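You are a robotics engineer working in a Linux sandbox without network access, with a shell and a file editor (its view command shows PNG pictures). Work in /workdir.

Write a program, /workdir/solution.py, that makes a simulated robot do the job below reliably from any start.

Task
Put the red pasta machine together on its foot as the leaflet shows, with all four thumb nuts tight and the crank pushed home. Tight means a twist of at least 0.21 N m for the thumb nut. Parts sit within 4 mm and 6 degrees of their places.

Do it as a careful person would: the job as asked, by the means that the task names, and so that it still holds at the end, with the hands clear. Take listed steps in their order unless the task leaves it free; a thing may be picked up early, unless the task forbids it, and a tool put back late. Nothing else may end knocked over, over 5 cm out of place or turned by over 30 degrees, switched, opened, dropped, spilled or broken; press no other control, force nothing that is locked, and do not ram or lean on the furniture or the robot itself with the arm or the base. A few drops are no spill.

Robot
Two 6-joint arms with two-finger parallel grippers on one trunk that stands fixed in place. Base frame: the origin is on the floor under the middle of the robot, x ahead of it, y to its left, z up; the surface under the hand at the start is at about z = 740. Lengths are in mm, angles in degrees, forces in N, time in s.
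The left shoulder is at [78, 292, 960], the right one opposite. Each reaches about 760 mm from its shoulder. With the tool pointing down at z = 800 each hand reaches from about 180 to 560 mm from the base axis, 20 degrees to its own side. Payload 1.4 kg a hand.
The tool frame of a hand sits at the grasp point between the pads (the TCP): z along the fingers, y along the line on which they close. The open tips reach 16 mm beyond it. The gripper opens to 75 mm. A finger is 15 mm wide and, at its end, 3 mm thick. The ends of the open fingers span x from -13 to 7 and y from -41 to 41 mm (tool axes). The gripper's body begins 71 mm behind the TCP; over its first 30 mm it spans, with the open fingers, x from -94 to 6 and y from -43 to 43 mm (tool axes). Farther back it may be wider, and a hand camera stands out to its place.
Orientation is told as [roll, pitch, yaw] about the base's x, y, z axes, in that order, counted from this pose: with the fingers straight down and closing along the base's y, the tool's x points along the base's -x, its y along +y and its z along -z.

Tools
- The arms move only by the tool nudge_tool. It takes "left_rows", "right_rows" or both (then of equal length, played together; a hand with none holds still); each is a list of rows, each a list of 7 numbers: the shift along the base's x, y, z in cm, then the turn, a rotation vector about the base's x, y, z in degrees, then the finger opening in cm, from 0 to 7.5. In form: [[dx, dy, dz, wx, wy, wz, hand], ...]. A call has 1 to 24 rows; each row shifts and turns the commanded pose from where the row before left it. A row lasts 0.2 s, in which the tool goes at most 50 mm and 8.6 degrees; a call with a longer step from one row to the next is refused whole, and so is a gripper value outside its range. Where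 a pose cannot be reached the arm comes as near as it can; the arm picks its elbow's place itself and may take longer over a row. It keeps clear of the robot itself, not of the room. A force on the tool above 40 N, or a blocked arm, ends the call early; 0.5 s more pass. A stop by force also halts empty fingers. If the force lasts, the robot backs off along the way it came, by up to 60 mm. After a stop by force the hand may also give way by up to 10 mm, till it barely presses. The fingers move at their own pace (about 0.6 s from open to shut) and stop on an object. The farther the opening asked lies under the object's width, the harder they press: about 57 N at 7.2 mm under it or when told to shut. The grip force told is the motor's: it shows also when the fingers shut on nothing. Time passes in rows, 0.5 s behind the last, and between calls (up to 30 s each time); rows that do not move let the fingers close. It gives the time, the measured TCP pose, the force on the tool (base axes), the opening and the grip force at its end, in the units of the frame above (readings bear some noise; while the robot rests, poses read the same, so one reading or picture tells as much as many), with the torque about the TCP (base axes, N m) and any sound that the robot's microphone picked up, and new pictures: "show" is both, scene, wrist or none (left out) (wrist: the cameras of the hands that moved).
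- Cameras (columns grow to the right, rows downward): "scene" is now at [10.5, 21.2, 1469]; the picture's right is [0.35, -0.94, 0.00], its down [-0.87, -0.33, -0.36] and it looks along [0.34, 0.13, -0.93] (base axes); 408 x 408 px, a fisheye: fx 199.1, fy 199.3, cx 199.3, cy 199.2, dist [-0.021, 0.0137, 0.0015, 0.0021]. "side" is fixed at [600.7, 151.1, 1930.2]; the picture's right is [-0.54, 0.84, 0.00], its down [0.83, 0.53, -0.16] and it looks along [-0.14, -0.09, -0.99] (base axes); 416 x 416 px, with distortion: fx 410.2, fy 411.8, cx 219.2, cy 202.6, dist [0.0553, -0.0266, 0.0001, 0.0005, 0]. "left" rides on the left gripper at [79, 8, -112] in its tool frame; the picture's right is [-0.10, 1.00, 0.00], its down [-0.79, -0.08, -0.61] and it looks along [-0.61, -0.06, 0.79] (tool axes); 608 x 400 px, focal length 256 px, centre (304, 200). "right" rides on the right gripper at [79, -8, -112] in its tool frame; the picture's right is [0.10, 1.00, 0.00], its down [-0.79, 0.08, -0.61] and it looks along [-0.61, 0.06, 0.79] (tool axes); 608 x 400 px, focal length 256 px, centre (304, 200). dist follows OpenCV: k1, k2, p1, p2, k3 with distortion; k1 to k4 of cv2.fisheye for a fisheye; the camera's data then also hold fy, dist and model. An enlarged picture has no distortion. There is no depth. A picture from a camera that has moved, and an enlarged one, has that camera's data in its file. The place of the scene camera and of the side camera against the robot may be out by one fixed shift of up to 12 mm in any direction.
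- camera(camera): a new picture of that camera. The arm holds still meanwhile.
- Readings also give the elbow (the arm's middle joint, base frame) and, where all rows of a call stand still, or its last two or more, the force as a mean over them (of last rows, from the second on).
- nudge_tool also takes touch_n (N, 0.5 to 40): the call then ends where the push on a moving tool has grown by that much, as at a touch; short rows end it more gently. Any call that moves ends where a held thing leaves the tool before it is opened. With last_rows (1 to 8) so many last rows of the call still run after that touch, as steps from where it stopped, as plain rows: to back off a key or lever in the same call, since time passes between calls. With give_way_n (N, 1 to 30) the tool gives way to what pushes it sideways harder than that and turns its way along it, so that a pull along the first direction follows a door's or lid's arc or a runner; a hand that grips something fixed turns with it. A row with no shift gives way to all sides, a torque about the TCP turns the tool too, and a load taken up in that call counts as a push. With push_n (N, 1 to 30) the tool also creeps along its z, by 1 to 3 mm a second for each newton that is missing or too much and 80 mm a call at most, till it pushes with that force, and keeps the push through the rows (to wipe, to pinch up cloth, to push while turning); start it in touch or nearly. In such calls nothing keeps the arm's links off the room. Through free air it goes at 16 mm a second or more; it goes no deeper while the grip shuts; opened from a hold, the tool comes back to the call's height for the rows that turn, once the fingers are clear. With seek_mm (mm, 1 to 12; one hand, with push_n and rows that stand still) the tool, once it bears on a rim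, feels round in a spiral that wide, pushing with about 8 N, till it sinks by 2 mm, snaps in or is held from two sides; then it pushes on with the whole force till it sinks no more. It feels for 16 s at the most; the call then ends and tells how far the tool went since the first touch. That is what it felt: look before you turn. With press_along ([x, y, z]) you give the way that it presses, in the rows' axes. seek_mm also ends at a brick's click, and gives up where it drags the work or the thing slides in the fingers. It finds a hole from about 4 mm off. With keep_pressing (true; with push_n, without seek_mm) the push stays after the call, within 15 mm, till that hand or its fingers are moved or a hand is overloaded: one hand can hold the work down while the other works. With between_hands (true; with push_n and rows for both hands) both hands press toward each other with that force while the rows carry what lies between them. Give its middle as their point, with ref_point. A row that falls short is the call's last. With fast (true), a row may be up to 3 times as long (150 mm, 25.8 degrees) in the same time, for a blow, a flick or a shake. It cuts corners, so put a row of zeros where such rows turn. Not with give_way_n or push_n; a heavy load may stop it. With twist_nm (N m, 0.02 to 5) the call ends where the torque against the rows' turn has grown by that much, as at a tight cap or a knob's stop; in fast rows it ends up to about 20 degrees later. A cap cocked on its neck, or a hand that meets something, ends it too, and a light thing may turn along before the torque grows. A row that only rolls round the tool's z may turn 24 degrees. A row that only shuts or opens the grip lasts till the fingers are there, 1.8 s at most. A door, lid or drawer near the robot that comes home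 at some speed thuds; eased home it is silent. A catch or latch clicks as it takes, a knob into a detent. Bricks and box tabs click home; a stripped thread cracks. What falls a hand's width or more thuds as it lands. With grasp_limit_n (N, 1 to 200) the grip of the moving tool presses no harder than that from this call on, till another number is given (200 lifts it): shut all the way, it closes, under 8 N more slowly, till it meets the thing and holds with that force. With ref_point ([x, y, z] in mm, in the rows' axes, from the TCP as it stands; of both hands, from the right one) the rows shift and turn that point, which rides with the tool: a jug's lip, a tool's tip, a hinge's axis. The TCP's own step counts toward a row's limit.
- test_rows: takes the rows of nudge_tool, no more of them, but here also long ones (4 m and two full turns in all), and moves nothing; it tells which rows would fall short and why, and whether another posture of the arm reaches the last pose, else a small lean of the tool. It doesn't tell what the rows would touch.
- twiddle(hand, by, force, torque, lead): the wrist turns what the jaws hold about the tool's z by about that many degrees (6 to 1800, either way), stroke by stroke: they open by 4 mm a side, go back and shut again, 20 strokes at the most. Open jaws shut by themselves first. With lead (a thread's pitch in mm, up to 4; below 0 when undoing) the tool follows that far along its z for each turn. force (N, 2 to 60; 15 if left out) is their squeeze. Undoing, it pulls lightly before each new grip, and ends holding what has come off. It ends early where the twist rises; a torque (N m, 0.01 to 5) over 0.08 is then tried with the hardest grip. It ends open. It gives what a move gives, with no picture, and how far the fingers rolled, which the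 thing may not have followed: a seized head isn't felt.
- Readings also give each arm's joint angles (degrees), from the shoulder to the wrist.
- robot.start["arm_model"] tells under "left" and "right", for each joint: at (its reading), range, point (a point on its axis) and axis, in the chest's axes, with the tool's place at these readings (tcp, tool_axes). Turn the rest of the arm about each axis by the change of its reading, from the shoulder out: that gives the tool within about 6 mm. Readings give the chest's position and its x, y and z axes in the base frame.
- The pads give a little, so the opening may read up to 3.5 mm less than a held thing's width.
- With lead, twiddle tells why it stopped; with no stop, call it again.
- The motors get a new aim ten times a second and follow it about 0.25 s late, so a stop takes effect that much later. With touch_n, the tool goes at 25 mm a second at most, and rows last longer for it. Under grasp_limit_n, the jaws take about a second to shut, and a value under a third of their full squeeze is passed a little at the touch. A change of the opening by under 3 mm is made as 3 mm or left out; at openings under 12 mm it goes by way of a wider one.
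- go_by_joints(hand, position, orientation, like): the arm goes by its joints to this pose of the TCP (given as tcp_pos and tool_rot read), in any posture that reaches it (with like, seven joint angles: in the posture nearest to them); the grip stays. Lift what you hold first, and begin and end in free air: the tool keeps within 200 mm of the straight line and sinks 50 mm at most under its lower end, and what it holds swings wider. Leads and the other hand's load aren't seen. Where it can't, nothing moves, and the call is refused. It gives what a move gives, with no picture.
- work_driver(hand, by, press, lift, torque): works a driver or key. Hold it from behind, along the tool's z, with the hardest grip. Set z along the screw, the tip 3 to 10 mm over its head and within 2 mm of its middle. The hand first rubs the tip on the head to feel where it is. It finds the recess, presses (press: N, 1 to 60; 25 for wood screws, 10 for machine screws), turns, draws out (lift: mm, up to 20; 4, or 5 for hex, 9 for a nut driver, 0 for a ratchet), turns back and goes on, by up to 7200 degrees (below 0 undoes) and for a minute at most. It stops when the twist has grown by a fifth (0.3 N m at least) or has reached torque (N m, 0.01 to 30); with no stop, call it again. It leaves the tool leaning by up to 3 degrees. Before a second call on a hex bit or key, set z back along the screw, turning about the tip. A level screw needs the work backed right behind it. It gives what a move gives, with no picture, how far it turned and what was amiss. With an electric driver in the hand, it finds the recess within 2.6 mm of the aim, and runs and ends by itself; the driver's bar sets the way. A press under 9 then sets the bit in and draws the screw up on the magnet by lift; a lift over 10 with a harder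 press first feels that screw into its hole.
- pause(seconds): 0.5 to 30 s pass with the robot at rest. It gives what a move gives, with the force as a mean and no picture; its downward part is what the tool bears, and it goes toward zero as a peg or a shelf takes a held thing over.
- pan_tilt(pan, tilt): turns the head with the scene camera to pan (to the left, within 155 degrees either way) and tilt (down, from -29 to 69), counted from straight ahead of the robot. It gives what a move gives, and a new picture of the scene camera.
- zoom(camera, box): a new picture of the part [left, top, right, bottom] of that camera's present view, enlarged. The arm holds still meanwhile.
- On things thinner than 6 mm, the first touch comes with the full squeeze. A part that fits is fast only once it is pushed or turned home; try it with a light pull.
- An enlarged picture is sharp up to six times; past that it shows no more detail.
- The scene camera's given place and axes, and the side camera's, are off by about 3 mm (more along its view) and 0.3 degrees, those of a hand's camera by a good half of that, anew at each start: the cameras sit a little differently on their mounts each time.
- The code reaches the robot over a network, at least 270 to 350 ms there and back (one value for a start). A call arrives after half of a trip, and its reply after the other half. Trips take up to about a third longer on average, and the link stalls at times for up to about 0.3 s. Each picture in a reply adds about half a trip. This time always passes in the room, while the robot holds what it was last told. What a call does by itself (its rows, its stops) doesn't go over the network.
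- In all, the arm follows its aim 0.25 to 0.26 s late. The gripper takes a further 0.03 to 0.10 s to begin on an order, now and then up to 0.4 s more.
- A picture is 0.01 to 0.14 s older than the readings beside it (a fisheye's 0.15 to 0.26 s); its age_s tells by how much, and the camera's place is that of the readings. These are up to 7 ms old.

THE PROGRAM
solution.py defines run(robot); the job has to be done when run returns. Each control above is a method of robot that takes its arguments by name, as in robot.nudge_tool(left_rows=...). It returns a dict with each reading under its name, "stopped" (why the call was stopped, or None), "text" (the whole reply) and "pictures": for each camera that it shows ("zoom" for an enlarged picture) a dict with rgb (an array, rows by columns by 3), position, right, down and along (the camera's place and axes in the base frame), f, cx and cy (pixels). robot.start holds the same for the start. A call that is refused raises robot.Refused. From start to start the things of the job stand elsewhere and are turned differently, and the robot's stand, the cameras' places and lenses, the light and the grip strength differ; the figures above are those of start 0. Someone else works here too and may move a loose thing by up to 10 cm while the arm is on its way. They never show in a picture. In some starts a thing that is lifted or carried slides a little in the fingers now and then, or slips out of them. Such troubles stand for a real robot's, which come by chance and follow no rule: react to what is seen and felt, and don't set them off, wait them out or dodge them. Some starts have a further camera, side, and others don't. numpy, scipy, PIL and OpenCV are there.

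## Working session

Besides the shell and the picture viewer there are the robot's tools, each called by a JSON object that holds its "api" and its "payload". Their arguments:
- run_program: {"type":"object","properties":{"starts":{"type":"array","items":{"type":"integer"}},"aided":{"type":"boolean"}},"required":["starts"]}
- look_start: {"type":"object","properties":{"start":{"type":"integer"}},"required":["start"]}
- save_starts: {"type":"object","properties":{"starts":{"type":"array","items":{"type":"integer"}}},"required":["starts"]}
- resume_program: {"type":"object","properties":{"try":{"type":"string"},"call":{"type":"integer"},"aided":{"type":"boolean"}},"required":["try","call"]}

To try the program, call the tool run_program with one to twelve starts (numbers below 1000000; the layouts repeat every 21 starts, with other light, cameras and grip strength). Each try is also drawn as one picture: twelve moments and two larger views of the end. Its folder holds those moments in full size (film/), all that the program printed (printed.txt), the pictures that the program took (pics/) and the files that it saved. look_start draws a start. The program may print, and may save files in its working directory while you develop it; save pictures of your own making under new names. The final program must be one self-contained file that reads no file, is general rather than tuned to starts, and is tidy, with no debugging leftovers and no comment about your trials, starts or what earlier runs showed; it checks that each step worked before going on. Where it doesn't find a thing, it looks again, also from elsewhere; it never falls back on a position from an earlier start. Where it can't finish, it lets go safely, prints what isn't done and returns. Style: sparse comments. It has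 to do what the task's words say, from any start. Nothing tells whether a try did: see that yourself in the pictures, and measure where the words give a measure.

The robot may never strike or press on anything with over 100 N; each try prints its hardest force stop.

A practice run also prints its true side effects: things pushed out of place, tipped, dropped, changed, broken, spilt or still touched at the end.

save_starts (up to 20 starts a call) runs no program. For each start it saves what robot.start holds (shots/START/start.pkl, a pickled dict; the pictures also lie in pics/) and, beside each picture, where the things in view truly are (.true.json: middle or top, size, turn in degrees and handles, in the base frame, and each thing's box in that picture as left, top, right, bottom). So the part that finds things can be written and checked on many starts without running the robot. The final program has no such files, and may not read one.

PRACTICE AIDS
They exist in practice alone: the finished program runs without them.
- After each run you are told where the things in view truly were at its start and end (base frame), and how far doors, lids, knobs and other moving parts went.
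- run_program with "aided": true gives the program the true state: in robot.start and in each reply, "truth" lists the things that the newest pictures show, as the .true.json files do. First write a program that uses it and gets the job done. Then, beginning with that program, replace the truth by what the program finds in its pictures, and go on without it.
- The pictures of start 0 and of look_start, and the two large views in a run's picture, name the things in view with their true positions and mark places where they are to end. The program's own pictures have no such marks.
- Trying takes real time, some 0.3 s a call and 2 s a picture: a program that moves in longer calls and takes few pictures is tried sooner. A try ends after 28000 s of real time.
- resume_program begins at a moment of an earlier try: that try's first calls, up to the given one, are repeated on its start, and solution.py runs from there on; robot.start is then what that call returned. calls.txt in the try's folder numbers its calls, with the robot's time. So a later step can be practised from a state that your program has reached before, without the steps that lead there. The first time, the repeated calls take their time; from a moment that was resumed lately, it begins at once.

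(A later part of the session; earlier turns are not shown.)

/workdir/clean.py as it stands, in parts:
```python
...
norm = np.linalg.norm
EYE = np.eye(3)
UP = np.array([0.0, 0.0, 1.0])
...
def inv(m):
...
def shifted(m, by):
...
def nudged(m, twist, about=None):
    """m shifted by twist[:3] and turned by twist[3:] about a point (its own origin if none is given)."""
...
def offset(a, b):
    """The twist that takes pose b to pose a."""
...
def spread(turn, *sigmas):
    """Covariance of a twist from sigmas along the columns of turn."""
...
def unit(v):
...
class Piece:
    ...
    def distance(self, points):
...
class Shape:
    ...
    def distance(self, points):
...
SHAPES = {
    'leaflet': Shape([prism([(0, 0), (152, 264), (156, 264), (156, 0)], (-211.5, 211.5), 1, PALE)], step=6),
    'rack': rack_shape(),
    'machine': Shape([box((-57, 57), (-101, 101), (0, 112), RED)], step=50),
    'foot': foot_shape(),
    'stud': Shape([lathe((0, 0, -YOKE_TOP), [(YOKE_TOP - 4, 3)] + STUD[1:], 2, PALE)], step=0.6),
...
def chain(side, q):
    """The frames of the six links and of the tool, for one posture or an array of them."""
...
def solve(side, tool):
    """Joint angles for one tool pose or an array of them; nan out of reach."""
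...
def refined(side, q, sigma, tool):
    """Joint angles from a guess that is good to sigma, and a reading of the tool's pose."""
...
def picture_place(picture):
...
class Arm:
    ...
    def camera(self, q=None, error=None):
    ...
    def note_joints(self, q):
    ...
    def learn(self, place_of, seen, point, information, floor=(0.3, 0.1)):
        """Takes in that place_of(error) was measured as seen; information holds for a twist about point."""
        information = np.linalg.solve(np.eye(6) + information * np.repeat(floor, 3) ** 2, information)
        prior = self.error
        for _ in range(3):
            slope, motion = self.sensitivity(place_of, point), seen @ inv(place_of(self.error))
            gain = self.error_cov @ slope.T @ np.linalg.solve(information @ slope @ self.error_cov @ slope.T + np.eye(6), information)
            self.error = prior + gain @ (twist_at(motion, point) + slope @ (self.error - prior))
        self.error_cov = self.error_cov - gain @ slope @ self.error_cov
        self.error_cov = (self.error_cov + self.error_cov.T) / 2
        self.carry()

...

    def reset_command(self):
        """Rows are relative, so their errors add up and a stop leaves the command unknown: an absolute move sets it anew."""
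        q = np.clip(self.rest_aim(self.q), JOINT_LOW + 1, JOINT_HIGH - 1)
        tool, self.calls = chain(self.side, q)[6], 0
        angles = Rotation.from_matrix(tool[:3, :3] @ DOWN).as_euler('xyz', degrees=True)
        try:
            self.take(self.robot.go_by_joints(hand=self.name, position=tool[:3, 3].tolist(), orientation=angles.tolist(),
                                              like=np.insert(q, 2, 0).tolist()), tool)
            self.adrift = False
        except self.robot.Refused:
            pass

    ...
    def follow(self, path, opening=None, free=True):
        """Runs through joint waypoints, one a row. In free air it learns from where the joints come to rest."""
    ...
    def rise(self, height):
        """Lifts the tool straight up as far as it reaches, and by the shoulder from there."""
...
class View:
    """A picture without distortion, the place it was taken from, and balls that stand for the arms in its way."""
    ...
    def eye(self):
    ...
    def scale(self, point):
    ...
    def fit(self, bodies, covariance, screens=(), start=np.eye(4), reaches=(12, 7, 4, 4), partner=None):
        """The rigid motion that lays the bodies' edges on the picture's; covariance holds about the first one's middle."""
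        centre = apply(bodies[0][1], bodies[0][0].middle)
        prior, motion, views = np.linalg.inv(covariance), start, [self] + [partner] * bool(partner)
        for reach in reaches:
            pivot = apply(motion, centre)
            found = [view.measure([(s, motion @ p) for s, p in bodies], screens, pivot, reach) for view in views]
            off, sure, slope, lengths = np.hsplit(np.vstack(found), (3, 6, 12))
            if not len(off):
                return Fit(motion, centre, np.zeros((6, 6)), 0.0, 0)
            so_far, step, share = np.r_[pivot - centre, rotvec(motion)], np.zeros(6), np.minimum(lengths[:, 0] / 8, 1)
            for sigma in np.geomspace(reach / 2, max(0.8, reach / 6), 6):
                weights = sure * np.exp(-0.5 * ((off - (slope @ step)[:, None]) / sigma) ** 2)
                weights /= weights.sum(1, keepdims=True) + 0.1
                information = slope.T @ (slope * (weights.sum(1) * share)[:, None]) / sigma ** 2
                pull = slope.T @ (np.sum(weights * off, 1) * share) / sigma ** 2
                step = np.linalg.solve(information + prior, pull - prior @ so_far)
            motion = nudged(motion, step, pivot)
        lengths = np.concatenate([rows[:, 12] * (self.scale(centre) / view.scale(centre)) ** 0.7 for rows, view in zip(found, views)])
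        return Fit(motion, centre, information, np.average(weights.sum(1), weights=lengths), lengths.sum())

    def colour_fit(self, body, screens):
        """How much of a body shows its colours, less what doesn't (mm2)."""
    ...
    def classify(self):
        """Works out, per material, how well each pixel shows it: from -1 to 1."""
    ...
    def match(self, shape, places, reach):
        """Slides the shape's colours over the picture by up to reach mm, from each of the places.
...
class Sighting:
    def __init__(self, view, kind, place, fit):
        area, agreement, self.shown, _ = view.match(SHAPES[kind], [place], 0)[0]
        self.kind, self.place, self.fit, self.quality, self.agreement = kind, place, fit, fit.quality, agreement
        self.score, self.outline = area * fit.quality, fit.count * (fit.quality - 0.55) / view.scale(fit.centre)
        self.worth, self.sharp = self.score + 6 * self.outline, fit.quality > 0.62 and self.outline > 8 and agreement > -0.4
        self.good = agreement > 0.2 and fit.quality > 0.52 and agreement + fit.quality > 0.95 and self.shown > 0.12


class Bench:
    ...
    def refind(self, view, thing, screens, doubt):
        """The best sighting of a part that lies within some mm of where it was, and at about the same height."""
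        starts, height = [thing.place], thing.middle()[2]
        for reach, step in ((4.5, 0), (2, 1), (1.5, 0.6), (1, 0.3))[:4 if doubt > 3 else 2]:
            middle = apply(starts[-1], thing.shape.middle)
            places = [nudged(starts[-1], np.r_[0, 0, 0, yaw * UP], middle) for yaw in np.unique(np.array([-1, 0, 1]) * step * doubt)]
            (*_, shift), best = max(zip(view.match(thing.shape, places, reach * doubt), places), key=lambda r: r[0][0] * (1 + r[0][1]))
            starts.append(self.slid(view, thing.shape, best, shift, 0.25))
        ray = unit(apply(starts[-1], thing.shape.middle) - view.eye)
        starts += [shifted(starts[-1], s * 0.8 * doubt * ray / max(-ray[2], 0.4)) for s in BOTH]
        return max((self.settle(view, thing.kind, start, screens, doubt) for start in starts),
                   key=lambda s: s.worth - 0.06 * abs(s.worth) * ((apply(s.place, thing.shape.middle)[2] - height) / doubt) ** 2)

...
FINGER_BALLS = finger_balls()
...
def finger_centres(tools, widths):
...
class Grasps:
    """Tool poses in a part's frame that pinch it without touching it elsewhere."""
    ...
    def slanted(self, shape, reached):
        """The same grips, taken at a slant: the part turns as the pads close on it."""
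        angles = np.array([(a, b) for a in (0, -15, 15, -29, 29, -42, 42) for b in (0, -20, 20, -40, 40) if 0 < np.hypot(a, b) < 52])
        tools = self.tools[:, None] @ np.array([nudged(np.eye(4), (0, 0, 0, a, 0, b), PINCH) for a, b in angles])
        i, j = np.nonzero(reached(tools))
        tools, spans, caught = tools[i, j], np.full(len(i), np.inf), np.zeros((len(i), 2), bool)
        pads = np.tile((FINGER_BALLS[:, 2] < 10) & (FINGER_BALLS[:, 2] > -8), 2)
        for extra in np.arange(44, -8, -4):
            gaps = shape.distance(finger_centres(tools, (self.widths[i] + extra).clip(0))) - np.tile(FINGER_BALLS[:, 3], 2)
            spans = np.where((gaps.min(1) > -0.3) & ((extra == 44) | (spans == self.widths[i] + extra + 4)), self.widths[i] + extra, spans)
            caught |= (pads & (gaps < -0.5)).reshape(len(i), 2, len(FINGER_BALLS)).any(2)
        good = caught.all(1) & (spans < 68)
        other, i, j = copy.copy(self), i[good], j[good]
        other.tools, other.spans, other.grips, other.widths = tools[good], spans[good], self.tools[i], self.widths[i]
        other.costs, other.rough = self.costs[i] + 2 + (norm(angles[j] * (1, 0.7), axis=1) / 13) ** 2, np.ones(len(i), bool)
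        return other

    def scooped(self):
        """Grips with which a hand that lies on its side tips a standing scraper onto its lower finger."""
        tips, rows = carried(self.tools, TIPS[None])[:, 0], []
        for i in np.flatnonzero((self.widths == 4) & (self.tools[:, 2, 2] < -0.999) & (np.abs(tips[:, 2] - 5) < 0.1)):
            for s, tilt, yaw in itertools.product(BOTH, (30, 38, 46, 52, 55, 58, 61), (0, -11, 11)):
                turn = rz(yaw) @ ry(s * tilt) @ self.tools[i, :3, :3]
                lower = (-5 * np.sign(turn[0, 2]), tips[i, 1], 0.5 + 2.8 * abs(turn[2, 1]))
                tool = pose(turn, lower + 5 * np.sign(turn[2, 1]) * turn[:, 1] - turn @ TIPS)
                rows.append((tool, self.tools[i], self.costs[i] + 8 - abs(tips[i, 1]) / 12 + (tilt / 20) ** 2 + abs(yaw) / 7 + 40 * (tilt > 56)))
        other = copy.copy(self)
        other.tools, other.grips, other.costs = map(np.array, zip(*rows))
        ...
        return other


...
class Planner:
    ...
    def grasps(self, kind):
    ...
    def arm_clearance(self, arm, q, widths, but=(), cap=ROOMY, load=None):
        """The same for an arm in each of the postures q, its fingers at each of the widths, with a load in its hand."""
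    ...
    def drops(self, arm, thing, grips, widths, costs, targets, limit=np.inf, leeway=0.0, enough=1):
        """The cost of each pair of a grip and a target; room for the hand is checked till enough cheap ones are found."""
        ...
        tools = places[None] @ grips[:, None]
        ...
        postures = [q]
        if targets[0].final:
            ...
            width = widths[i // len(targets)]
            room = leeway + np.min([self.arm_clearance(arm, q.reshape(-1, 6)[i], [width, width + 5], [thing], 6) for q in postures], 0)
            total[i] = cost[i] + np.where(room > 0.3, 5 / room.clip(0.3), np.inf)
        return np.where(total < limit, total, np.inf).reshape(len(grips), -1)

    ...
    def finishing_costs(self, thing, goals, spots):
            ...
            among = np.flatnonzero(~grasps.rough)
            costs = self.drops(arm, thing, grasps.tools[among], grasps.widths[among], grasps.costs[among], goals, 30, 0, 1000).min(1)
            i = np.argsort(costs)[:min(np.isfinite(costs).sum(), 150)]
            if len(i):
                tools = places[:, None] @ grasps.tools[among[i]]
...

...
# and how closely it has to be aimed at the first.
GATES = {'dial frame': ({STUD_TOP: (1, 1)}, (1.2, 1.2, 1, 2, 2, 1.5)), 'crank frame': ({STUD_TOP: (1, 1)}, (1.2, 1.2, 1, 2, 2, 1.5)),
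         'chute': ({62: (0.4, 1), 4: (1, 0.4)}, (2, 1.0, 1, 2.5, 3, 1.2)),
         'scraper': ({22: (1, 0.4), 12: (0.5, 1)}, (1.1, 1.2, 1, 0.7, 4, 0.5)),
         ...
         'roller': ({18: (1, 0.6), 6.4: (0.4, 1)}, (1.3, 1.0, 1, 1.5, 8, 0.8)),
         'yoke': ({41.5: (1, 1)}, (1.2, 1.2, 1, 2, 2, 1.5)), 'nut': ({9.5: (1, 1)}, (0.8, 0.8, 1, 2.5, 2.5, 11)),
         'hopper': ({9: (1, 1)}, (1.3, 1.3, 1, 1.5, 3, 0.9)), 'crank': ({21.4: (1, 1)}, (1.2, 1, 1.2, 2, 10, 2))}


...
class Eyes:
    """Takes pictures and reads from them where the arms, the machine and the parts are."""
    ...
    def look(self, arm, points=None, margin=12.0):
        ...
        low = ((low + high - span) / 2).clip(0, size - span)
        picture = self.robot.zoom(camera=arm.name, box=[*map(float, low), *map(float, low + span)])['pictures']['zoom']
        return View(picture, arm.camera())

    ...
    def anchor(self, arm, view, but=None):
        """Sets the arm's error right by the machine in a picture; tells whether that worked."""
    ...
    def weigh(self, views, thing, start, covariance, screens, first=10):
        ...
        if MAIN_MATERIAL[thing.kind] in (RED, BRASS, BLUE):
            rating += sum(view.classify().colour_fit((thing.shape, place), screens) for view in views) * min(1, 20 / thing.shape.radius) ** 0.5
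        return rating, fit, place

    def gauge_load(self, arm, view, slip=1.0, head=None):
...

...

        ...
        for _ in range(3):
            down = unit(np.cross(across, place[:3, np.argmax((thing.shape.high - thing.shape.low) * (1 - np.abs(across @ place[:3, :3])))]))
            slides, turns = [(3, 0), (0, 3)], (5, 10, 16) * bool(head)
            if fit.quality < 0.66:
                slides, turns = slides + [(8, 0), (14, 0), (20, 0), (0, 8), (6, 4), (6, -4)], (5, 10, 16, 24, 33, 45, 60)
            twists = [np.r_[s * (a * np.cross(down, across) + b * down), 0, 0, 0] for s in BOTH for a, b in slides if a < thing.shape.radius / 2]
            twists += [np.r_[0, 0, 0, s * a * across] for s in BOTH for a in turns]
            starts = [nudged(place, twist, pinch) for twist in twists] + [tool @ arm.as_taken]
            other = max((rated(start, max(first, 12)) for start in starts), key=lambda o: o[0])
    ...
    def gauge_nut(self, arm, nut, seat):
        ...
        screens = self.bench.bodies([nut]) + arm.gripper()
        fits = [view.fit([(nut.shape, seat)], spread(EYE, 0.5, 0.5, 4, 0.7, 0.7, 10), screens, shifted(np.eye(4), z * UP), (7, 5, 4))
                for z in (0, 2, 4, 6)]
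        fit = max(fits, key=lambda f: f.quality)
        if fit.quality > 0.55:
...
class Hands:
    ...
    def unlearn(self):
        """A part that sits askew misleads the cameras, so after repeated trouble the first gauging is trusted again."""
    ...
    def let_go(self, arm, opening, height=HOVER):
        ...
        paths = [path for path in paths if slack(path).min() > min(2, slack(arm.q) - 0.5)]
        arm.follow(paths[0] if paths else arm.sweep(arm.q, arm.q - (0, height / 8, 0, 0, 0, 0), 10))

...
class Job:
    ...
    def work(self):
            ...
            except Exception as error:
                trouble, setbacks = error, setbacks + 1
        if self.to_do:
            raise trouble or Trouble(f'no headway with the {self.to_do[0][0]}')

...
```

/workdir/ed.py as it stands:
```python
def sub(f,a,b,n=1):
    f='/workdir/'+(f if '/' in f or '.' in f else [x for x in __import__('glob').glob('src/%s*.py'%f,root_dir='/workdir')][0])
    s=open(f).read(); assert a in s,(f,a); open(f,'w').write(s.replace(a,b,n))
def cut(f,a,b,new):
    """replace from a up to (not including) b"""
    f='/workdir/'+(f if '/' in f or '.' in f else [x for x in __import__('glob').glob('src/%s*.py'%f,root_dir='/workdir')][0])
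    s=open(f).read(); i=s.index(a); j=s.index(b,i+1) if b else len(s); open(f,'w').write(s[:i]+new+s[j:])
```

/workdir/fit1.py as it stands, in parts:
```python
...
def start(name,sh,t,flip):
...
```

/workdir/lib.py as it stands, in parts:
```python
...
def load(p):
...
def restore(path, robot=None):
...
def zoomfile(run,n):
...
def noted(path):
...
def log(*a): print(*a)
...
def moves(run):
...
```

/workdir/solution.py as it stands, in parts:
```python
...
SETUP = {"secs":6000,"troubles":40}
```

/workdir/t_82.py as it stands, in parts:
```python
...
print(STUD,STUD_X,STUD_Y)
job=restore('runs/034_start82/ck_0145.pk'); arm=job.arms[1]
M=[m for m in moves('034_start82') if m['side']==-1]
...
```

```bash
cd /workdir; export OMP_NUM_THREADS=1 OPENBLAS_NUM_THREADS=1; R=runs/034_start80/n; python mont.py v/a.png 3 1.0 $R/0145_load.jpg $R/0148_anchor.jpg $R/0149_headfix.jpg $R/0152_anchor.jpg $R/0155_anchor.jpg $R/0156_headfix.jpg; python - <<'E'
from lib import *
for m in moves('034_start80'):
    if 141<=m['n']<=154: print(m['n'],m['by'],m['q0'],m['aims'][-1],m['q'],m['force'])
E
sed -n 236,262p runs/034_start80/log.txt | cut -c1-170
```

```text
141 press [ 30.05  64.08  29.89  70.1   65.41 -56.98] [ 30.09  62.48  33.82  66.73  65.33 -56.98] [ 30.02  63.39  33.73  66.84  65.5  -57.  ] [-1.5  0.9 -1.2]
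142 press [ 30.02  63.39  33.73  66.84  65.5  -57.  ] [ 30.66  64.98  35.4   64.07  66.88 -57.  ] [ 30.66  66.    36.26  64.25  67.42 -57.03] [-3.8  1.9 -2.6]
143 press [ 30.66  66.    36.26  64.25  67.42 -57.03] [ 30.64  64.97  40.96  58.53  66.85 -57.01] [ 30.62  65.42  41.11  59.39  67.09 -56.97] [-5.1  2.6 -2.1]
144 press [ 30.62  65.42  41.11  59.39  67.09 -56.97] [ 30.61  65.11  41.93  57.44  66.79 -57.02] [ 30.61  65.08  41.86  58.37  66.93 -56.99] [ 3.1 -2.   3.2]
146 grip [ 30.61  65.08  41.86  58.37  66.93 -56.99] [ 30.65  64.8   42.17  58.15  67.07 -57.  ] [ 30.6   64.56  42.71  58.67  66.39 -56.8 ] [ 2.4 -1.5  3. ]
147 follow [ 30.6   64.56  42.71  58.67  66.39 -56.8 ] [ 30.39  67.92  25.58  72.35  66.49 -57.07] [ 30.48  67.17  22.88  72.2   66.32 -57.17] [-4.6  3.1  0.2]
151 follow [ 30.49  69.14  22.68  73.54  66.38 -57.11] [ 33.48  55.47  50.34  55.76  75.01 -53.01] [ 33.55  56.51  49.64  56.45  74.7  -53.01] [ 4.  -2.7 -0.5]
154 follow [ 33.55  56.51  49.64  56.45  74.7  -53.01] [ 33.17  57.08  58.3   49.32  73.78 -52.78] [ 32.8   57.54  57.31  49.98  74.02 -52.6 ] [0.3 0.4 2.3]
 216   423 == chute left from [467.9    2.09 823.94] to [518.59   4.2  794.  ] cost 8.7 final 1 rough 0 gap 9 lean 35 27 slant [0. 0. 0.] pinch [ 0.  20.   9.5] [1. 0. 0.
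 216   423       cpu 1.7
 217   434   travel left 19 rows; miss [ 0.15 -0.05  0.51 -0.77  0.2  -0.14] [-0.39 -0.44 -0.79] bias [-0.03 -0.23 -0.04 -0.08  0.06  0.04]
 218   434      anchor [ 0.65  0.56  2.39 -0.2  -0.38  0.36] q 0.75 n 3567
 219   434      glance [ 0.25  0.63  0.22  0.08  0.07 -0.03] q 0.78 n 1875
 219   434      fix [10.91  5.68 -8.9  -8.03 17.89 -3.71] q 0.70 n 1123
 221   439      anchor [-0.64 -1.44  2.03 -0.08 -0.44  0.02] q 0.73 n 3615
 222   439      glance [ 0.78 -0.55 -1.34 -0.04 -0.   -0.02] q 0.77 n 3013
 222   439      fix [-11.76   1.33  15.49  -3.79  -8.47  -1.77] q 0.56 n 1055
 223   443      pulse [ 1.99 -4.63  3.45  0.    2.47 -2.53] got [ 1.88 -5.16  3.07  0.21  2.3  -2.5 ]
 224   444      pulse [ 0.    0.89  0.   -1.02 -0.34  0.68] got [-0.04  0.91  0.02 -1.1  -0.39  0.58]
 224   444    at 14 miss in tool [-1.79  3.51  1.43  5.67  4.67 -1.17]
 225   447    at 0 miss in tool [-1.11  0.81  0.43 -0.04 -0.03 -0.11]
 226   448    width 0.0 of 52
 228   452 TROUBLE the chute is gone
 228   452 CHECKPOINT 17
 229   453    reset moved [ 0.02  0.   -0.    0.   -0.02 -0.03]
 230   458   travel left 16 rows; miss [ 0.33 -0.31  0.49 -0.4   0.1   0.01] [-0.34 -1.81 -0.52] bias [-0.1  -0.23 -0.2   0.03 -0.05  0.04]
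 239   459    found [('chute', array([392.14,  17.45, 757.61]), array([ 0., -0.,  1.]))] missing []
 239   459 == chute right from [392.14  17.45 757.61] to [518.59   4.2  794.  ] cost 11.3 final 1 rough 0 gap 3 lean 18 18 slant [0. 0. 0.] pinch [  0.  -40.    9.5] [-1.
 239   459       cpu 1.8
 240   470   travel right 19 rows; miss [-0.04 -0.23  1.17  0.53 -0.18 -0.07] [-7.32 -5.78 -3.46] bias [-0.03 -0.11 -0.6  -0.1   0.04  0.07]
 241   470      others [(5726, 140, np.True_, array([ 0.01, -0.01,  1.  ])), (5672, 134, np.True_, array([ 0.02, -0.01,  1.  ])), (3042, -30, np.False_, array([-0.09, -0.
 241   470      spot [(array([-5.59, -0.99,  4.4 , -0.45, -0.49, -0.16]), 'agree 0.96 q 0.86 shown 0.99')]
 243   473      spot [(array([ 0.76,  2.99,  1.1 ,  0.41, -0.07,  0.14]), 'agree 0.96 q 0.81 shown 0.99')]
 244   475      pulse [ 0.    0.    0.    0.65 -0.49  0.  ] got [-0.01  0.01 -0.04  1.16 -0.39  0.  ]
 244   475    at 14 miss in tool [ 1.46  0.87 -0.7  -0.58  0.62  0.37]
```

View /workdir/v/a.png

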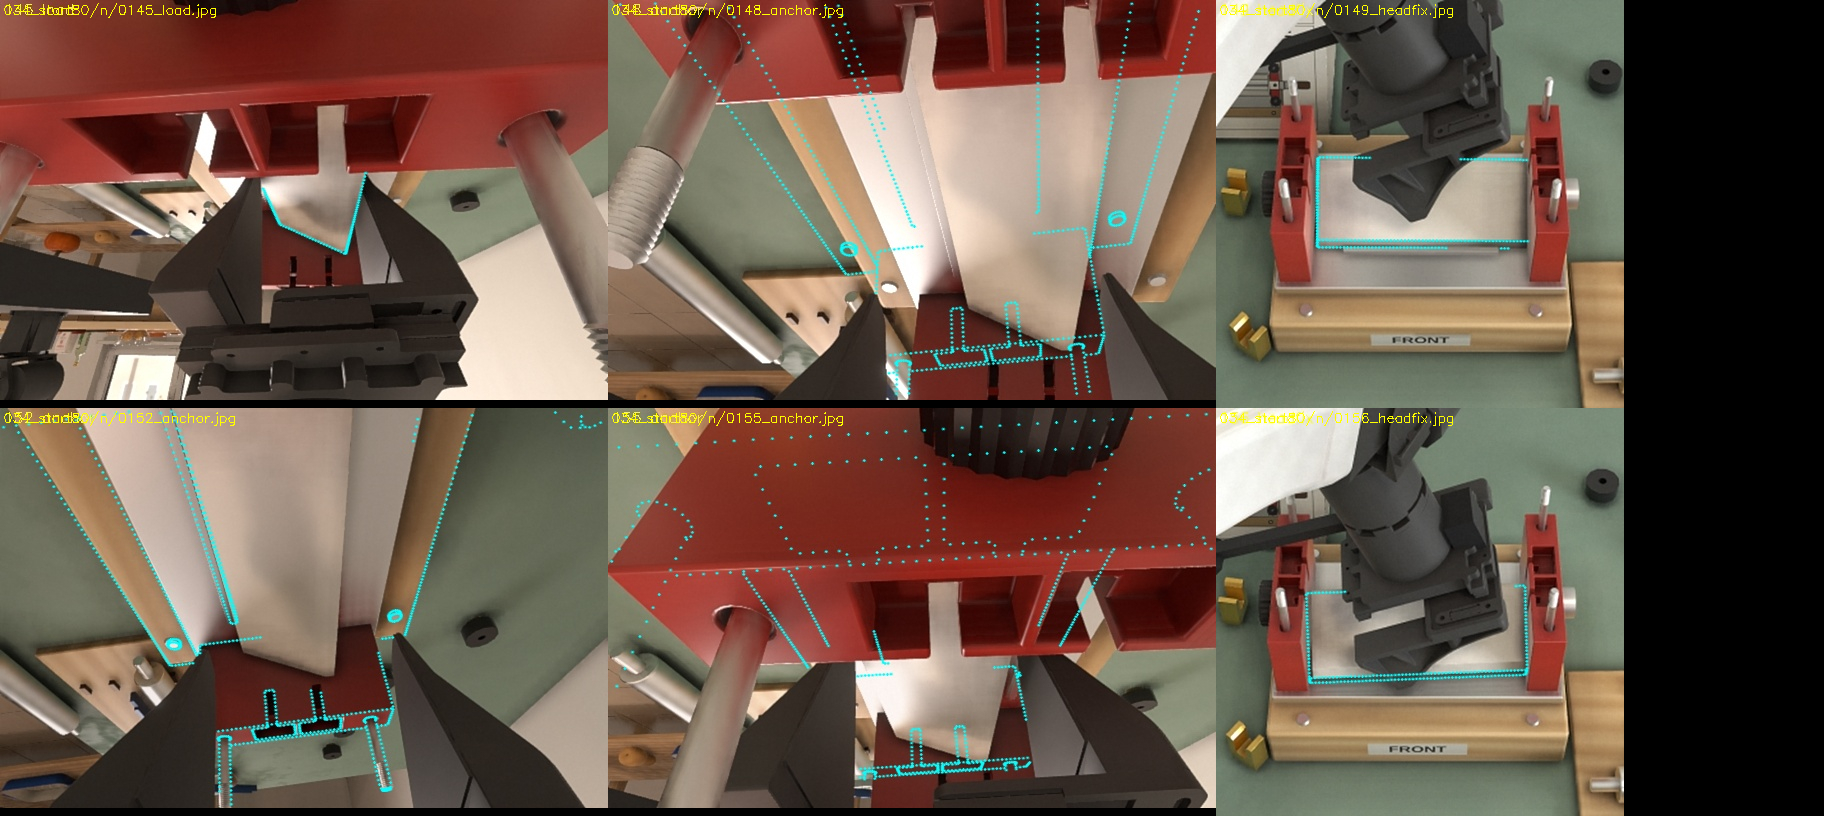

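```bash
cd /workdir; export OMP_NUM_THREADS=1 OPENBLAS_NUM_THREADS=1; ls runs/034_start80/pics | sed -n 20,24p; cat runs/034_start80/pics/$(ls runs/034_start80/pics | grep json | sed -n 30p) | head -c 900; echo; cat > t_cam.py <<'E'
from lib import *
import json
for run in ('034_start80','034_start81','034_start83','033_start78','033_start77'):
    job=restore(sorted(glob.glob(f'runs/{run}/ck_*.pk'))[0]); M=moves(run)
    calls=[l.split() for l in open(f'runs/{run}/calls.txt')];zs=[int(c[0]) for c in calls if c[-1]=='zoom'];fs=sorted(glob.glob(f'runs/{run}/pics/*_zoom.json'),key=lambda f:int(os.path.basename(f).split('_')[0]))
    zs=zs[len(zs)-len(fs):]; D=[]
    for n,f in zip(zs,fs):
        p=json.load(open(f)); p=p.get('camera',p) if isinstance(p.get('camera'),dict) else p
        P=picture_place(p)
        if P[2,3]>1400: continue
        c=[]
        for arm in job.arms:
            m=[m for m in M if m['n']<=n and m['side']==arm.side]
            if m: c.append((offset(P@inv(arm.mount),chain(arm.side,m[-1]['q'])[6]),m[-1]))
        if not c: continue
        d,m=min(c,key=lambda c:norm(c[0][:3])); D.append(d)
        if norm(d[:3])>1.5 : print('  ',n,m['n'],m['by'],m['held'],m['q'],d)
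    D=np.array(D); print(run,len(D),np.percentile(norm(D[:,:3],axis=1),(50,80,95,99)),np.percentile(norm(D[:,3:],axis=1),(50,80,95,99)))
E
python t_cam.py | cut -c1-170
```

```text
009_zoom.png
010_zoom.json
010_zoom.png
011_zoom.json
011_zoom.png
{"position": [333.7, 85.7, 843.9], "right": [-0.8969, 0.4421, -0.01], "down": [-0.0205, -0.0189, 0.9996], "along": [0.4418, 0.8967, 0.0259], "f": 674.3, "cx": 297.4, "cy": 323.3, "age_s": 0.102}
   101 100 follow crank frame [ 7.51 64.73 41.79 35.08 93.95 11.47] [-1.21 -0.43 -2.03 -0.02  0.29 -0.07]
   148 147 follow None [ 30.48  67.17  22.88  72.2   66.32 -57.17] [ -7.33   4.62 -13.67   1.55   2.61   0.02]
   152 151 follow None [ 33.55  56.51  49.64  56.45  74.7  -53.01] [ 2.58 -1.33  3.46 -0.33 -0.49  0.02]
   241 240 follow None [ 39.42  33.7  102.41  27.7   76.28 -36.65] [ 2.39  1.14  1.29  0.22 -0.27 -0.06]
   263 262 pulse chute [ 28.29  59.55  39.42  69.47  71.28 -56.1 ] [ 1.52  0.37 -0.76  0.12 -0.17 -0.05]
   351 350 follow None [ 32.41  52.41  44.49  67.88  75.32 -52.62] [ 2.57  0.96  2.63  0.34 -0.49 -0.12]
   982 981 follow nut [ 38.26  49.18  50.2   51.2   62.03 -40.08] [ 1.46 -0.28 -0.22  0.07 -0.02 -0.15]
   983 981 follow nut [ 38.26  49.18  50.2   51.2   62.03 -40.08] [ 1.46 -0.39 -0.23  0.06 -0.02 -0.15]
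034_start80 256 [0.66 0.94 1.33 3.33] [0.1  0.15 0.19 0.46]
   50 49 follow None [16.23 69.37 63.24 -6.42 91.89 91.34] [-1.01  1.05 -0.99  0.05  0.14  0.04]
   73 72 follow scraper [16.28 70.78 59.18 -4.02 91.4  91.16] [-1.12  0.49 -1.06  0.05  0.17 -0.01]
   154 153 follow chute [ 30.13  62.86  27.5   71.92  67.53 -57.03] [-3.16 -1.53 -6.88 -0.56  1.16 -0.01]
   315 314 follow bearing [24.67 43.35 65.08 56.81 90.49 25.3 ] [ 1.39  0.6   1.06  0.15 -0.21 -0.03]
   698 697 follow None [ 51.72  34.65 100.08  43.32  90.51 -69.19] [ 0.02  1.62 -0.24  0.14  0.06  0.09]
   864 863 follow None [-15.28  77.61  41.63   4.73 104.47  85.48] [-0.68  0.95 -1.2   0.1   0.12  0.02]
   872 871 follow None [-19.35  52.25  95.88 -26.5  101.1   83.31] [-0.62  0.79 -1.44  0.11  0.15 -0.01]
   933 932 pulse nut [ 37.69  61.6   26.31  67.41  61.21 -46.21] [ 0.89  0.99  2.22  0.28 -0.22 -0.05]
034_start81 262 [0.74 1.02 1.31 1.79] [0.09 0.14 0.18 0.26]
   67 66 follow crank frame [ 14.09  74.47  32.32  39.64  33.32 -50.62] [-1.3   0.79 -1.96  0.03  0.21 -0.1 ]
   665 664 follow None [ 55.32  41.34  87.8   51.58  87.9  -90.5 ] [-0.8  -1.29 -0.35 -0.06  0.06 -0.  ]
   780 779 dip nut [ 30.77  49.03  49.79  71.87  74.17 -54.54] [-0.72 -0.18 -1.44  0.14  0.11  0.03]
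034_start83 234 [0.72 1.06 1.28 1.5 ] [0.07 0.09 0.12 0.17]
   221 220 follow None [ 6.1  68.11 39.58 42.46 95.02 17.18] [ 0.43 -0.12  1.78 -0.05 -0.26 -0.02]
   271 270 pulse bearing [ 46.74  52.68  55.34  27.47 121.23  36.98] [-0.76  1.57 -2.42  0.21  0.15  0.  ]
   320 319 follow bearing [ 51.33  60.8   36.07  52.87 125.17  40.31] [ 0.49 -1.29  3.46 -0.45 -0.37 -0.05]
   454 453 follow None [-21.13  47.82  81.6   39.39 105.84 -20.58] [ 1.57  0.75  1.15  0.07 -0.34 -0.03]
   540 539 dip nut [ 19.88  50.99  47.39  58.48  71.62 -32.96] [ 0.52  0.55  2.21  0.1  -0.33 -0.03]
   579 578 stride None [ 12.94  53.69  47.47  62.56  44.71 -68.19] [ 0.32 -0.07  1.71  0.12 -0.28 -0.08]
   645 644 follow None [ 15.61  68.83  48.22  24.02  77.21 -11.48] [ 1.08 -0.08  2.68  0.06 -0.45 -0.05]
   655 654 follow None [ 3.95 56.22 75.13 43.33 52.21 97.98] [-0.91 -0.95 -0.79 -0.06  0.03  0.03]
   666 665 follow nut [ 66.01  56.91  79.19  62.89 118.   -44.54] [-1.38  1.12 -0.41  0.09  0.01  0.02]
   763 762 pulse nut [ 29.18  59.94  27.53  71.52 117.78  57.53] [-0.84 -0.13 -3.02  0.19  0.23 -0.05]
   778 777 pulse nut [ 29.08  58.1   28.6   67.8  117.86  54.8 ] [-3.7   1.58 -9.64  0.81  1.41 -0.09]
   799 798 pulse nut [ 29.43  59.06  31.2   70.16 118.69  58.88] [-0.92  0.05 -1.48  0.09  0.1  -0.04]
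   815 814 pulse nut [ 29.49  58.32  29.24  71.43 119.17  63.81] [-1.37  0.28 -3.38  0.36  0.54 -0.05]
   837 836 dip nut [ 29.84  62.57  26.4   72.92 119.58  59.36] [ 3.02 -2.29  7.91 -0.77 -1.37 -0.05]
   844 843 follow None [ 34.89  55.7   32.7   73.02 134.74  69.  ] [ 2.   -1.47  4.72 -0.59 -0.87 -0.06]
   873 872 follow None [ 32.03  58.57  27.82  74.94 125.17  67.41] [ 1.01 -1.04  2.4  -0.27 -0.54 -0.01]
   875 874 follow None [ 32.02  56.32  39.62  67.02 125.49  67.38] [-0.37  0.1  -1.54  0.1   0.1   0.  ]
   885 884 stride None [ 32.28  53.84  41.39  62.27 126.19  67.8 ] [-1.36  1.06 -0.68  0.34  0.23 -0.03]
   891 890 stride None [ 31.92  54.85  39.4   64.39 126.11  67.41] [-6.43  3.73 -2.21  1.01  1.53 -0.07]
   922 921 follow None [ 32.1   57.45  28.31  74.55 125.23  67.61] [-1.86  0.72 -7.07  0.57  0.91 -0.05]
   945 944 stride None [ 31.86  55.85  42.38  65.16 126.78  67.78] [-1.5   0.13 -0.92  0.2   0.26 -0.07]
   953 952 follow None [ 32.06  59.92  29.31  74.49 125.46  67.61] [-2.39  1.34 -4.53  0.5   0.73 -0.04]
   971 970 stride None [ 31.4   55.03  41.53  64.41 126.99  67.08] [-1.07 -0.59  2.41 -0.21  0.16 -0.11]
   986 985 follow None [ 14.53  72.3   41.41  30.81  72.38 -19.19] [ 1.    0.42  2.25  0.09 -0.4  -0.05]
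   997 996 follow None [-10.2   73.01  42.54  19.72  93.01   8.39] [ 0.97 -0.4   5.85 -0.2  -0.62 -0.04]
   1049 1048 stride None [ 28.85  42.57  61.78  73.79  79.31 -93.77] [-1.08  1.05  0.17  0.04  0.01  0.03]
   1216 1215 follow crank [ 0.19 64.68 47.9  63.61 62.89 94.26] [-1.5  -0.86 -0.8  -0.06  0.17  0.02]
   1231 1230 follow None [-1.72 63.31 65.9  63.7  25.5  91.68] [-0.9  -0.9  -1.   -0.04  0.02  0.03]
   1234 1233 follow None [-1.22 63.8  70.7  57.71 25.12 92.9 ] [-1.05 -0.9  -0.83 -0.05  0.03  0.04]
   1237 1236 follow None [-0.85 64.87 72.47 54.31 25.48 93.23] [-1.08 -1.06 -0.91 -0.    0.04  0.06]
033_start78 285 [0.73 1.16 2.47 7.41] [0.09 0.12 0.35 1.16]
   31 30 follow None [ 13.29  62.58  44.59  54.6   54.58 -64.3 ] [ 1.46 -0.15  2.78 -0.09 -0.46 -0.03]
   45 44 follow None [ 15.31  65.37  35.88  63.59  62.12 -64.6 ] [-1.62  0.47 -1.73  0.08  0.27 -0.03]
033_start77 183 [0.62 0.84 1.07 1.51] [0.08 0.1  0.12 0.17]
```

```bash
cd /workdir; export OMP_NUM_THREADS=1 OPENBLAS_NUM_THREADS=1; cat > t_cam.py <<'E'
from lib import *
import json
for run in ('034_start80','034_start81','034_start83','033_start78'):
    job=restore(sorted(glob.glob(f'runs/{run}/ck_*.pk'))[0]); M=moves(run)
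    calls=[l.split() for l in open(f'runs/{run}/calls.txt')];zs=[int(c[0]) for c in calls if c[-1]=='zoom'];fs=sorted(glob.glob(f'runs/{run}/pics/*_zoom.json'),key=lambda f:int(os.path.basename(f).split('_')[0]))
    zs=zs[len(zs)-len(fs):]; D={1:[],-1:[]}; last=None; C=[]; by={}
    for n,f in zip(zs,fs):
        p=json.load(open(f)); P=picture_place(p)
        if P[2,3]>1400: continue
        c=[]
        for arm in job.arms:
            m=[m for m in M if m['n']<=n and m['side']==arm.side]
            if m: c.append((offset(inv(chain(arm.side,m[-1]['q'])[6])@P@inv(arm.mount),np.eye(4)),m[-1]))
        if not c: continue
        d,m=min(c,key=lambda c:norm(c[0][:3])); D[m['side']].append(d); by.setdefault((m['by'],m['side']),[]).append(d)
        if last and last[0] is m: C.append(d-last[1])
        last=m,d
    for s in D:
        d=np.array(D[s]); med=np.median(d,0); print(run,s,len(d),'median',med,'mad',1.48*np.median(abs(d-med),0),np.percentile(norm((d-med)[:,:3],axis=1),(50,80,90,95)))
    C=np.array(C); print('   consecutive',len(C),1.48*np.median(abs(C),0))
    print('   ',{k:round(float(np.median(norm((np.array(v)-np.median(D[k[1]],0))[:,:3],axis=1))),2) for k,v in by.items()})
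st=pickle.load(open('shots/82/start.pkl','rb')); print({k:v for k,v in st['pictures']['left'].items() if k!='rgb'}, st['left_tcp_pos'], st['left_tool_rot'],st['left_joint angles'])
E
python t_cam.py | cut -c1-330
```

```text
034_start80 1 105 median [ 0.34 -0.12 -0.1   0.01  0.03 -0.  ] mad [0.28 0.19 0.23 0.03 0.05 0.03] [0.36 0.54 0.71 0.89]
034_start80 -1 151 median [ 0.1  -0.58  0.11  0.08 -0.03  0.06] mad [0.45 0.34 0.21 0.03 0.08 0.03] [0.56 0.77 0.91 1.02]
   consecutive 7 [0.02 0.01 0.02 0.   0.   0.  ]
    {('follow', 1): 0.35, ('follow', -1): 0.61, ('pulse', 1): 0.36, ('press', 1): 0.37, ('pulse', -1): 0.5, ('press', -1): 0.48, ('dip', -1): 0.31, ('stride', -1): 0.47, ('dip', 1): 0.13, ('stride', 1): 0.52}
034_start81 1 95 median [ 0.62 -0.11 -0.15 -0.03 -0.   -0.03] mad [0.24 0.18 0.22 0.03 0.05 0.03] [0.31 0.48 0.57 0.69]
034_start81 -1 167 median [-0.36 -0.41  0.12  0.   -0.06  0.04] mad [0.53 0.42 0.18 0.05 0.1  0.04] [0.58 0.98 1.15 1.26]
   consecutive 7 [0.03 0.01 0.02 0.   0.01 0.  ]
    {('follow', 1): 0.31, ('follow', -1): 0.72, ('pulse', 1): 0.17, ('press', 1): 0.27, ('pulse', -1): 0.41, ('press', -1): 0.62, ('dip', -1): 0.45, ('stride', -1): 0.35, ('dip', 1): 0.53, ('stride', 1): 0.46}
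034_start83 1 110 median [ 0.29 -0.1   0.05  0.05 -0.04  0.05] mad [0.29 0.23 0.2  0.02 0.02 0.03] [0.36 0.53 0.66 0.84]
034_start83 -1 124 median [ 0.46  0.67 -0.23  0.02 -0.01 -0.03] mad [0.21 0.32 0.31 0.03 0.03 0.03] [0.46 0.83 1.12 1.52]
   consecutive 6 [0.02 0.   0.01 0.   0.   0.  ]
    {('follow', 1): 0.35, ('follow', -1): 0.52, ('press', 1): 0.38, ('pulse', -1): 0.45, ('press', -1): 0.44, ('pulse', 1): 0.33, ('dip', -1): 0.47, ('stride', -1): 0.41, ('dip', 1): 0.37, ('stride', 1): 0.29}
033_start78 1 160 median [ 0.46  0.03  0.03  0.06 -0.04  0.02] mad [0.31 0.28 0.24 0.04 0.03 0.03] [0.38 0.67 1.44 3.12]
033_start78 -1 125 median [-0.32  0.28 -0.37  0.06 -0.06 -0.01] mad [0.64 0.65 0.27 0.03 0.02 0.03] [0.7  1.23 1.45 1.54]
   consecutive 8 [0.01 0.02 0.01 0.01 0.01 0.  ]
    {('follow', 1): 0.38, ('follow', -1): 0.77, ('pulse', -1): 0.58, ('press', -1): 0.67, ('pulse', 1): 0.43, ('press', 1): 0.32, ('dip', -1): 0.47, ('stride', -1): 0.42, ('dip', 1): 0.31, ('stride', 1): 0.59}
{'position': array([ 176.8,  101.1, 1135.6]), 'right': array([ 0.11,  0.99, -0.02]), 'down': array([ 0.79, -0.08,  0.61]), 'along': array([ 0.6 , -0.08, -0.79]), 'f': 256.2, 'cx': 304.0, 'cy': 200.0, 'age_s': 0.022} [255.3, 89.8, 1023.6] [-1.2, 0.4, -0.8] [40.7, 10.6, 0.0, 83.2, 85.8, 88.8, 40.0]
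```

```bash
cd /workdir; export OMP_NUM_THREADS=1 OPENBLAS_NUM_THREADS=1; cat > e1.py <<'E'
from ed import *
sub('d_','''    def reset_command(self):''','''    def crept(self, picture):
        """Tells whether the arm has moved on between its last reading and a picture, and takes that in."""
        tool = picture_place(picture) @ inv(self.mount)
        if norm((tool - chain(self.side, self.q)[6])[:3, 3]) < 2.2:
            return False
        log('     crept', offset(tool, chain(self.side, self.q)[6]))  # DEBUG
        self.note_joints(refined(self.side, refined(self.side, self.q, 1, tool), 1, tool))
        return True

    def reset_command(self):''')
sub('h_','''        picture = self.robot.zoom(camera=arm.name, box=[*map(float, low), *map(float, low + span)])['pictures']['zoom']
        return View(picture, arm.camera())''','''        for _ in range(3):
            picture = self.robot.zoom(camera=arm.name, box=[*map(float, low), *map(float, low + span)])['pictures']['zoom']
            if not arm.crept(picture):
                break
        return View(picture, arm.camera())''')
sub('i_','''        arm.follow(paths[0] if paths''','''        paths.sort(key=lambda path: path[:, 2].min() < 28)
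        arm.follow(paths[0] if paths''')
sub('j_','''                trouble, setbacks = error, setbacks + 1
''','''                trouble, setbacks = error, setbacks + 1
                print(f'Setback at the {self.to_do[0][0]}: {error}')
''')
sub('f_','self.kind, self.place, self.fit, self.quality, self.agreement = kind, place, fit, fit.quality, agreement','self.kind, self.place, self.fit, self.quality = kind, place, fit, fit.quality\n        self.agreement = agreement  # DEBUG')
sub('d_','''            gain = self.error_cov @ slope.T @ np.linalg.solve(information @ slope @ self.error_cov @ slope.T + np.eye(6), information)
''','''            shared = self.error_cov @ slope.T
            gain = shared @ np.linalg.solve(information @ slope @ shared + np.eye(6), information)
''')
sub('e_','''        lengths = np.concatenate([rows[:, 12] * (self.scale(centre) / view.scale(centre)) ** 0.7 for rows, view in zip(found, views)])
''','''        lengths = np.concatenate([rows[:, 12] * (self.scale(centre) / view.scale(centre)) ** 0.7
                                  for rows, view in zip(found, views)])
''')
sub('f_','''            places = [nudged(starts[-1], np.r_[0, 0, 0, yaw * UP], middle) for yaw in np.unique(np.array([-1, 0, 1]) * step * doubt)]
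            (*_, shift), best = max(zip(view.match(thing.shape, places, reach * doubt), places), key=lambda r: r[0][0] * (1 + r[0][1]))
''','''            yaws = np.unique(np.array([-1, 0, 1]) * step * doubt)
            places = [nudged(starts[-1], np.r_[0, 0, 0, yaw * UP], middle) for yaw in yaws]
            matches = view.match(thing.shape, places, reach * doubt)
            (*_, shift), best = max(zip(matches, places), key=lambda r: r[0][0] * (1 + r[0][1]))
''')
sub('g_','''        angles = np.array([(a, b) for a in (0, -15, 15, -29, 29, -42, 42) for b in (0, -20, 20, -40, 40) if 0 < np.hypot(a, b) < 52])
''','''        angles = np.array([(a, b) for a in (0, -15, 15, -29, 29, -42, 42) for b in (0, -20, 20, -40, 40)
                           if 0 < np.hypot(a, b) < 52])
''')
sub('g_','''            gaps = shape.distance(finger_centres(tools, (self.widths[i] + extra).clip(0))) - np.tile(FINGER_BALLS[:, 3], 2)
            spans = np.where((gaps.min(1) > -0.3) & ((extra == 44) | (spans == self.widths[i] + extra + 4)), self.widths[i] + extra, spans)
''','''            widths = self.widths[i] + extra
            gaps = shape.distance(finger_centres(tools, widths.clip(0))) - np.tile(FINGER_BALLS[:, 3], 2)
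            spans = np.where((gaps.min(1) > -0.3) & ((extra == 44) | (spans == widths + 4)), widths, spans)
''')
sub('g_','''                rows.append((tool, self.tools[i], self.costs[i] + 8 - abs(tips[i, 1]) / 12 + (tilt / 20) ** 2 + abs(yaw) / 7 + 40 * (tilt > 56)))
''','''                cost = self.costs[i] + 8 - abs(tips[i, 1]) / 12 + (tilt / 20) ** 2 + abs(yaw) / 7 + 40 * (tilt > 56)
                rows.append((tool, self.tools[i], cost))
''')
sub('g_','''            room = leeway + np.min([self.arm_clearance(arm, q.reshape(-1, 6)[i], [width, width + 5], [thing], 6) for q in postures], 0)
''','''            rooms = [self.arm_clearance(arm, q.reshape(-1, 6)[i], [width, width + 5], [thing], 6) for q in postures]
            room = leeway + np.min(rooms, 0)
''')
sub('g_','''            costs = self.drops(arm, thing, grasps.tools[among], grasps.widths[among], grasps.costs[among], goals, 30, 0, 1000).min(1)
''','''            costs = self.drops(arm, thing, grasps.tools[among], grasps.widths[among], grasps.costs[among], goals,
                               limit=30, enough=1000).min(1)
''')
sub('g_','''(1.2, 1.2, 1, 2, 2, 1.5)), 'crank frame': ''','''(1.2, 1.2, 1, 2, 2, 1.5)),
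         'crank frame': ''')
sub('g_','''(1.2, 1.2, 1, 2, 2, 1.5)), 'nut': ''','''(1.2, 1.2, 1, 2, 2, 1.5)),
         'nut': ''')
sub('g_','''(1.3, 1.3, 1, 1.5, 3, 0.9)), 'crank': ''','''(1.3, 1.3, 1, 1.5, 3, 0.9)),
         'crank': ''')
sub('h_','''            rating += sum(view.classify().colour_fit((thing.shape, place), screens) for view in views) * min(1, 20 / thing.shape.radius) ** 0.5
''','''            area = sum(view.classify().colour_fit((thing.shape, place), screens) for view in views)
            rating += area * min(1, 20 / thing.shape.radius) ** 0.5
''')
sub('h_','''            down = unit(np.cross(across, place[:3, np.argmax((thing.shape.high - thing.shape.low) * (1 - np.abs(across @ place[:3, :3])))]))
''','''            longest = np.argmax((thing.shape.high - thing.shape.low) * (1 - np.abs(across @ place[:3, :3])))
            down = unit(np.cross(across, place[:3, longest]))
''')
sub('h_','''            twists = [np.r_[s * (a * np.cross(down, across) + b * down), 0, 0, 0] for s in BOTH for a, b in slides if a < thing.shape.radius / 2]
''','''            twists = [np.r_[s * (a * np.cross(down, across) + b * down), 0, 0, 0]
                      for s in BOTH for a, b in slides if a < thing.shape.radius / 2]
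''')
sub('h_','''        fits = [view.fit([(nut.shape, seat)], spread(EYE, 0.5, 0.5, 4, 0.7, 0.7, 10), screens, shifted(np.eye(4), z * UP), (7, 5, 4))
                for z in (0, 2, 4, 6)]
''','''        doubt = spread(EYE, 0.5, 0.5, 4, 0.7, 0.7, 10)
        fits = [view.fit([(nut.shape, seat)], doubt, screens, shifted(np.eye(4), z * UP), (7, 5, 4)) for z in (0, 2, 4, 6)]
''')
E
python e1.py; cat > final.sh <<'E'
#!/bin/bash
cd /workdir; cat src/*.py | grep -v '# DEBUG$' | python -c "import re,sys; sys.stdout.write(re.sub(r'\n{4,}','\n\n\n',sys.stdin.read()))" > ${1:-clean.py}; python chk.py ${1:-clean.py}; grep -nE 'DEBUG|[^.]\blog\(|\.note\(|note_look|note_sighting|overlay|SETUP|checkpoint|open\(|true_of|traceback' ${1:-clean.py}; wc ${1:-clean.py}
E
./final.sh clean.py; cat > t_new.py <<'E'
from lib import *
import json
job=restore('runs/034_start82/ck_0145.pk'); arm=job.arms[1]
class R:
    Refused=KeyError
    def nudge_tool(s,**k): print('rows',np.array(k['right_rows']).sum(0),len(k['right_rows'])); raise KeyboardInterrupt
arm.robot=R()
for h in (10,36,125):
    c=arm.command
    f=arm.follow; arm.follow=lambda path,free: print(h,len(path),[ (arm.tool(q)-arm.tool())[:3,3].round(1) for q in (path[0],path[len(path)//2],path[-1])],path[-1])
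    arm.rise(h); arm.follow=f
job.hands.unlearn(); arm.follow=lambda path,free: print(h,len(path),[ (arm.tool(q)-arm.tool())[:3,3].round(1) for q in (path[0],path[len(path)//2],path[-1])],path[-1]); arm.rise(20)
job=restore('runs/034_start80/ck_0149.pk'); arm=job.arms[0]
p=json.load(open(zoomfile('runs/034_start80',148).replace('.png','.json')))
d=noted('runs/034_start80/n/0148_anchor.pk'); v=d['view']
print(arm.q); print(arm.crept(p),arm.q,arm.crept(p)); v.place=arm.camera()
Eyes.note=lambda s,view,tag,fit,*a: print(tag,fit.twist,fit.quality,fit.count)
print(job.eyes.anchor(arm,v))
for k in ('scraper','bearing'):
    g=Grasps(k); o=g.slanted(SHAPES[k],lambda t:np.random.default_rng(0).random(t.shape[:2])<0.01); print(k,len(g.tools),len(o.tools))
print(len(Grasps('scraper').scooped().tools))
E
python t_new.py
```

```text
attrs never read set()
undefined set()
triple blanks 0
685:# Per material: log(R/G), log(B/G) and log brightness against the table's, each with its spread.
  2816  19409 154844 clean.py
10 2 [array([-0.,  0.,  5.]), array([-0.,  0., 10.]), array([-0.,  0., 10.])] [36.15 52.11 33.13 73.91 99.82 29.59]
36 5 [array([0. , 0. , 7.2]), array([-0.1, -0.1, 21.6]), array([-0.5, -0.4, 36. ])] [36.15 51.88 27.7  77.12 99.82 29.59]
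125 16 [array([-0. ,  0. ,  7.8]), array([-2.9, -2.2, 70.2]), array([-10.4,  -8. , 124. ])] [36.15 43.07 25.11 78.56 99.82 29.59]
125 3 [array([0. , 0. , 6.7]), array([ 0. , -0. , 13.3]), array([ 0., -0., 20.])] [36.15 52.51 30.24 76.4  99.82 29.59]
[ 30.48  67.17  22.88  72.2   66.32 -57.17]
     crept [ -7.33   4.62 -13.67   1.55   2.61   0.02]
True [ 30.45  68.98  21.9   74.41  66.33 -57.18] False
anchor [12.36 -9.23 11.24  1.93 -0.4  -2.32] 0.36731651246076436 3750.6824928467713
False
scraper 2990 637
bearing 1600 435
588
```

```bash
cd /workdir; cp -r src src_035; ./final.sh solution.py; cp solution.py sol_035.py; python -c "import solution"
```

```text
attrs never read set()
undefined set()
triple blanks 0
685:# Per material: log(R/G), log(B/G) and log brightness against the table's, each with its spread.
  2816  19409 154844 solution.py
```

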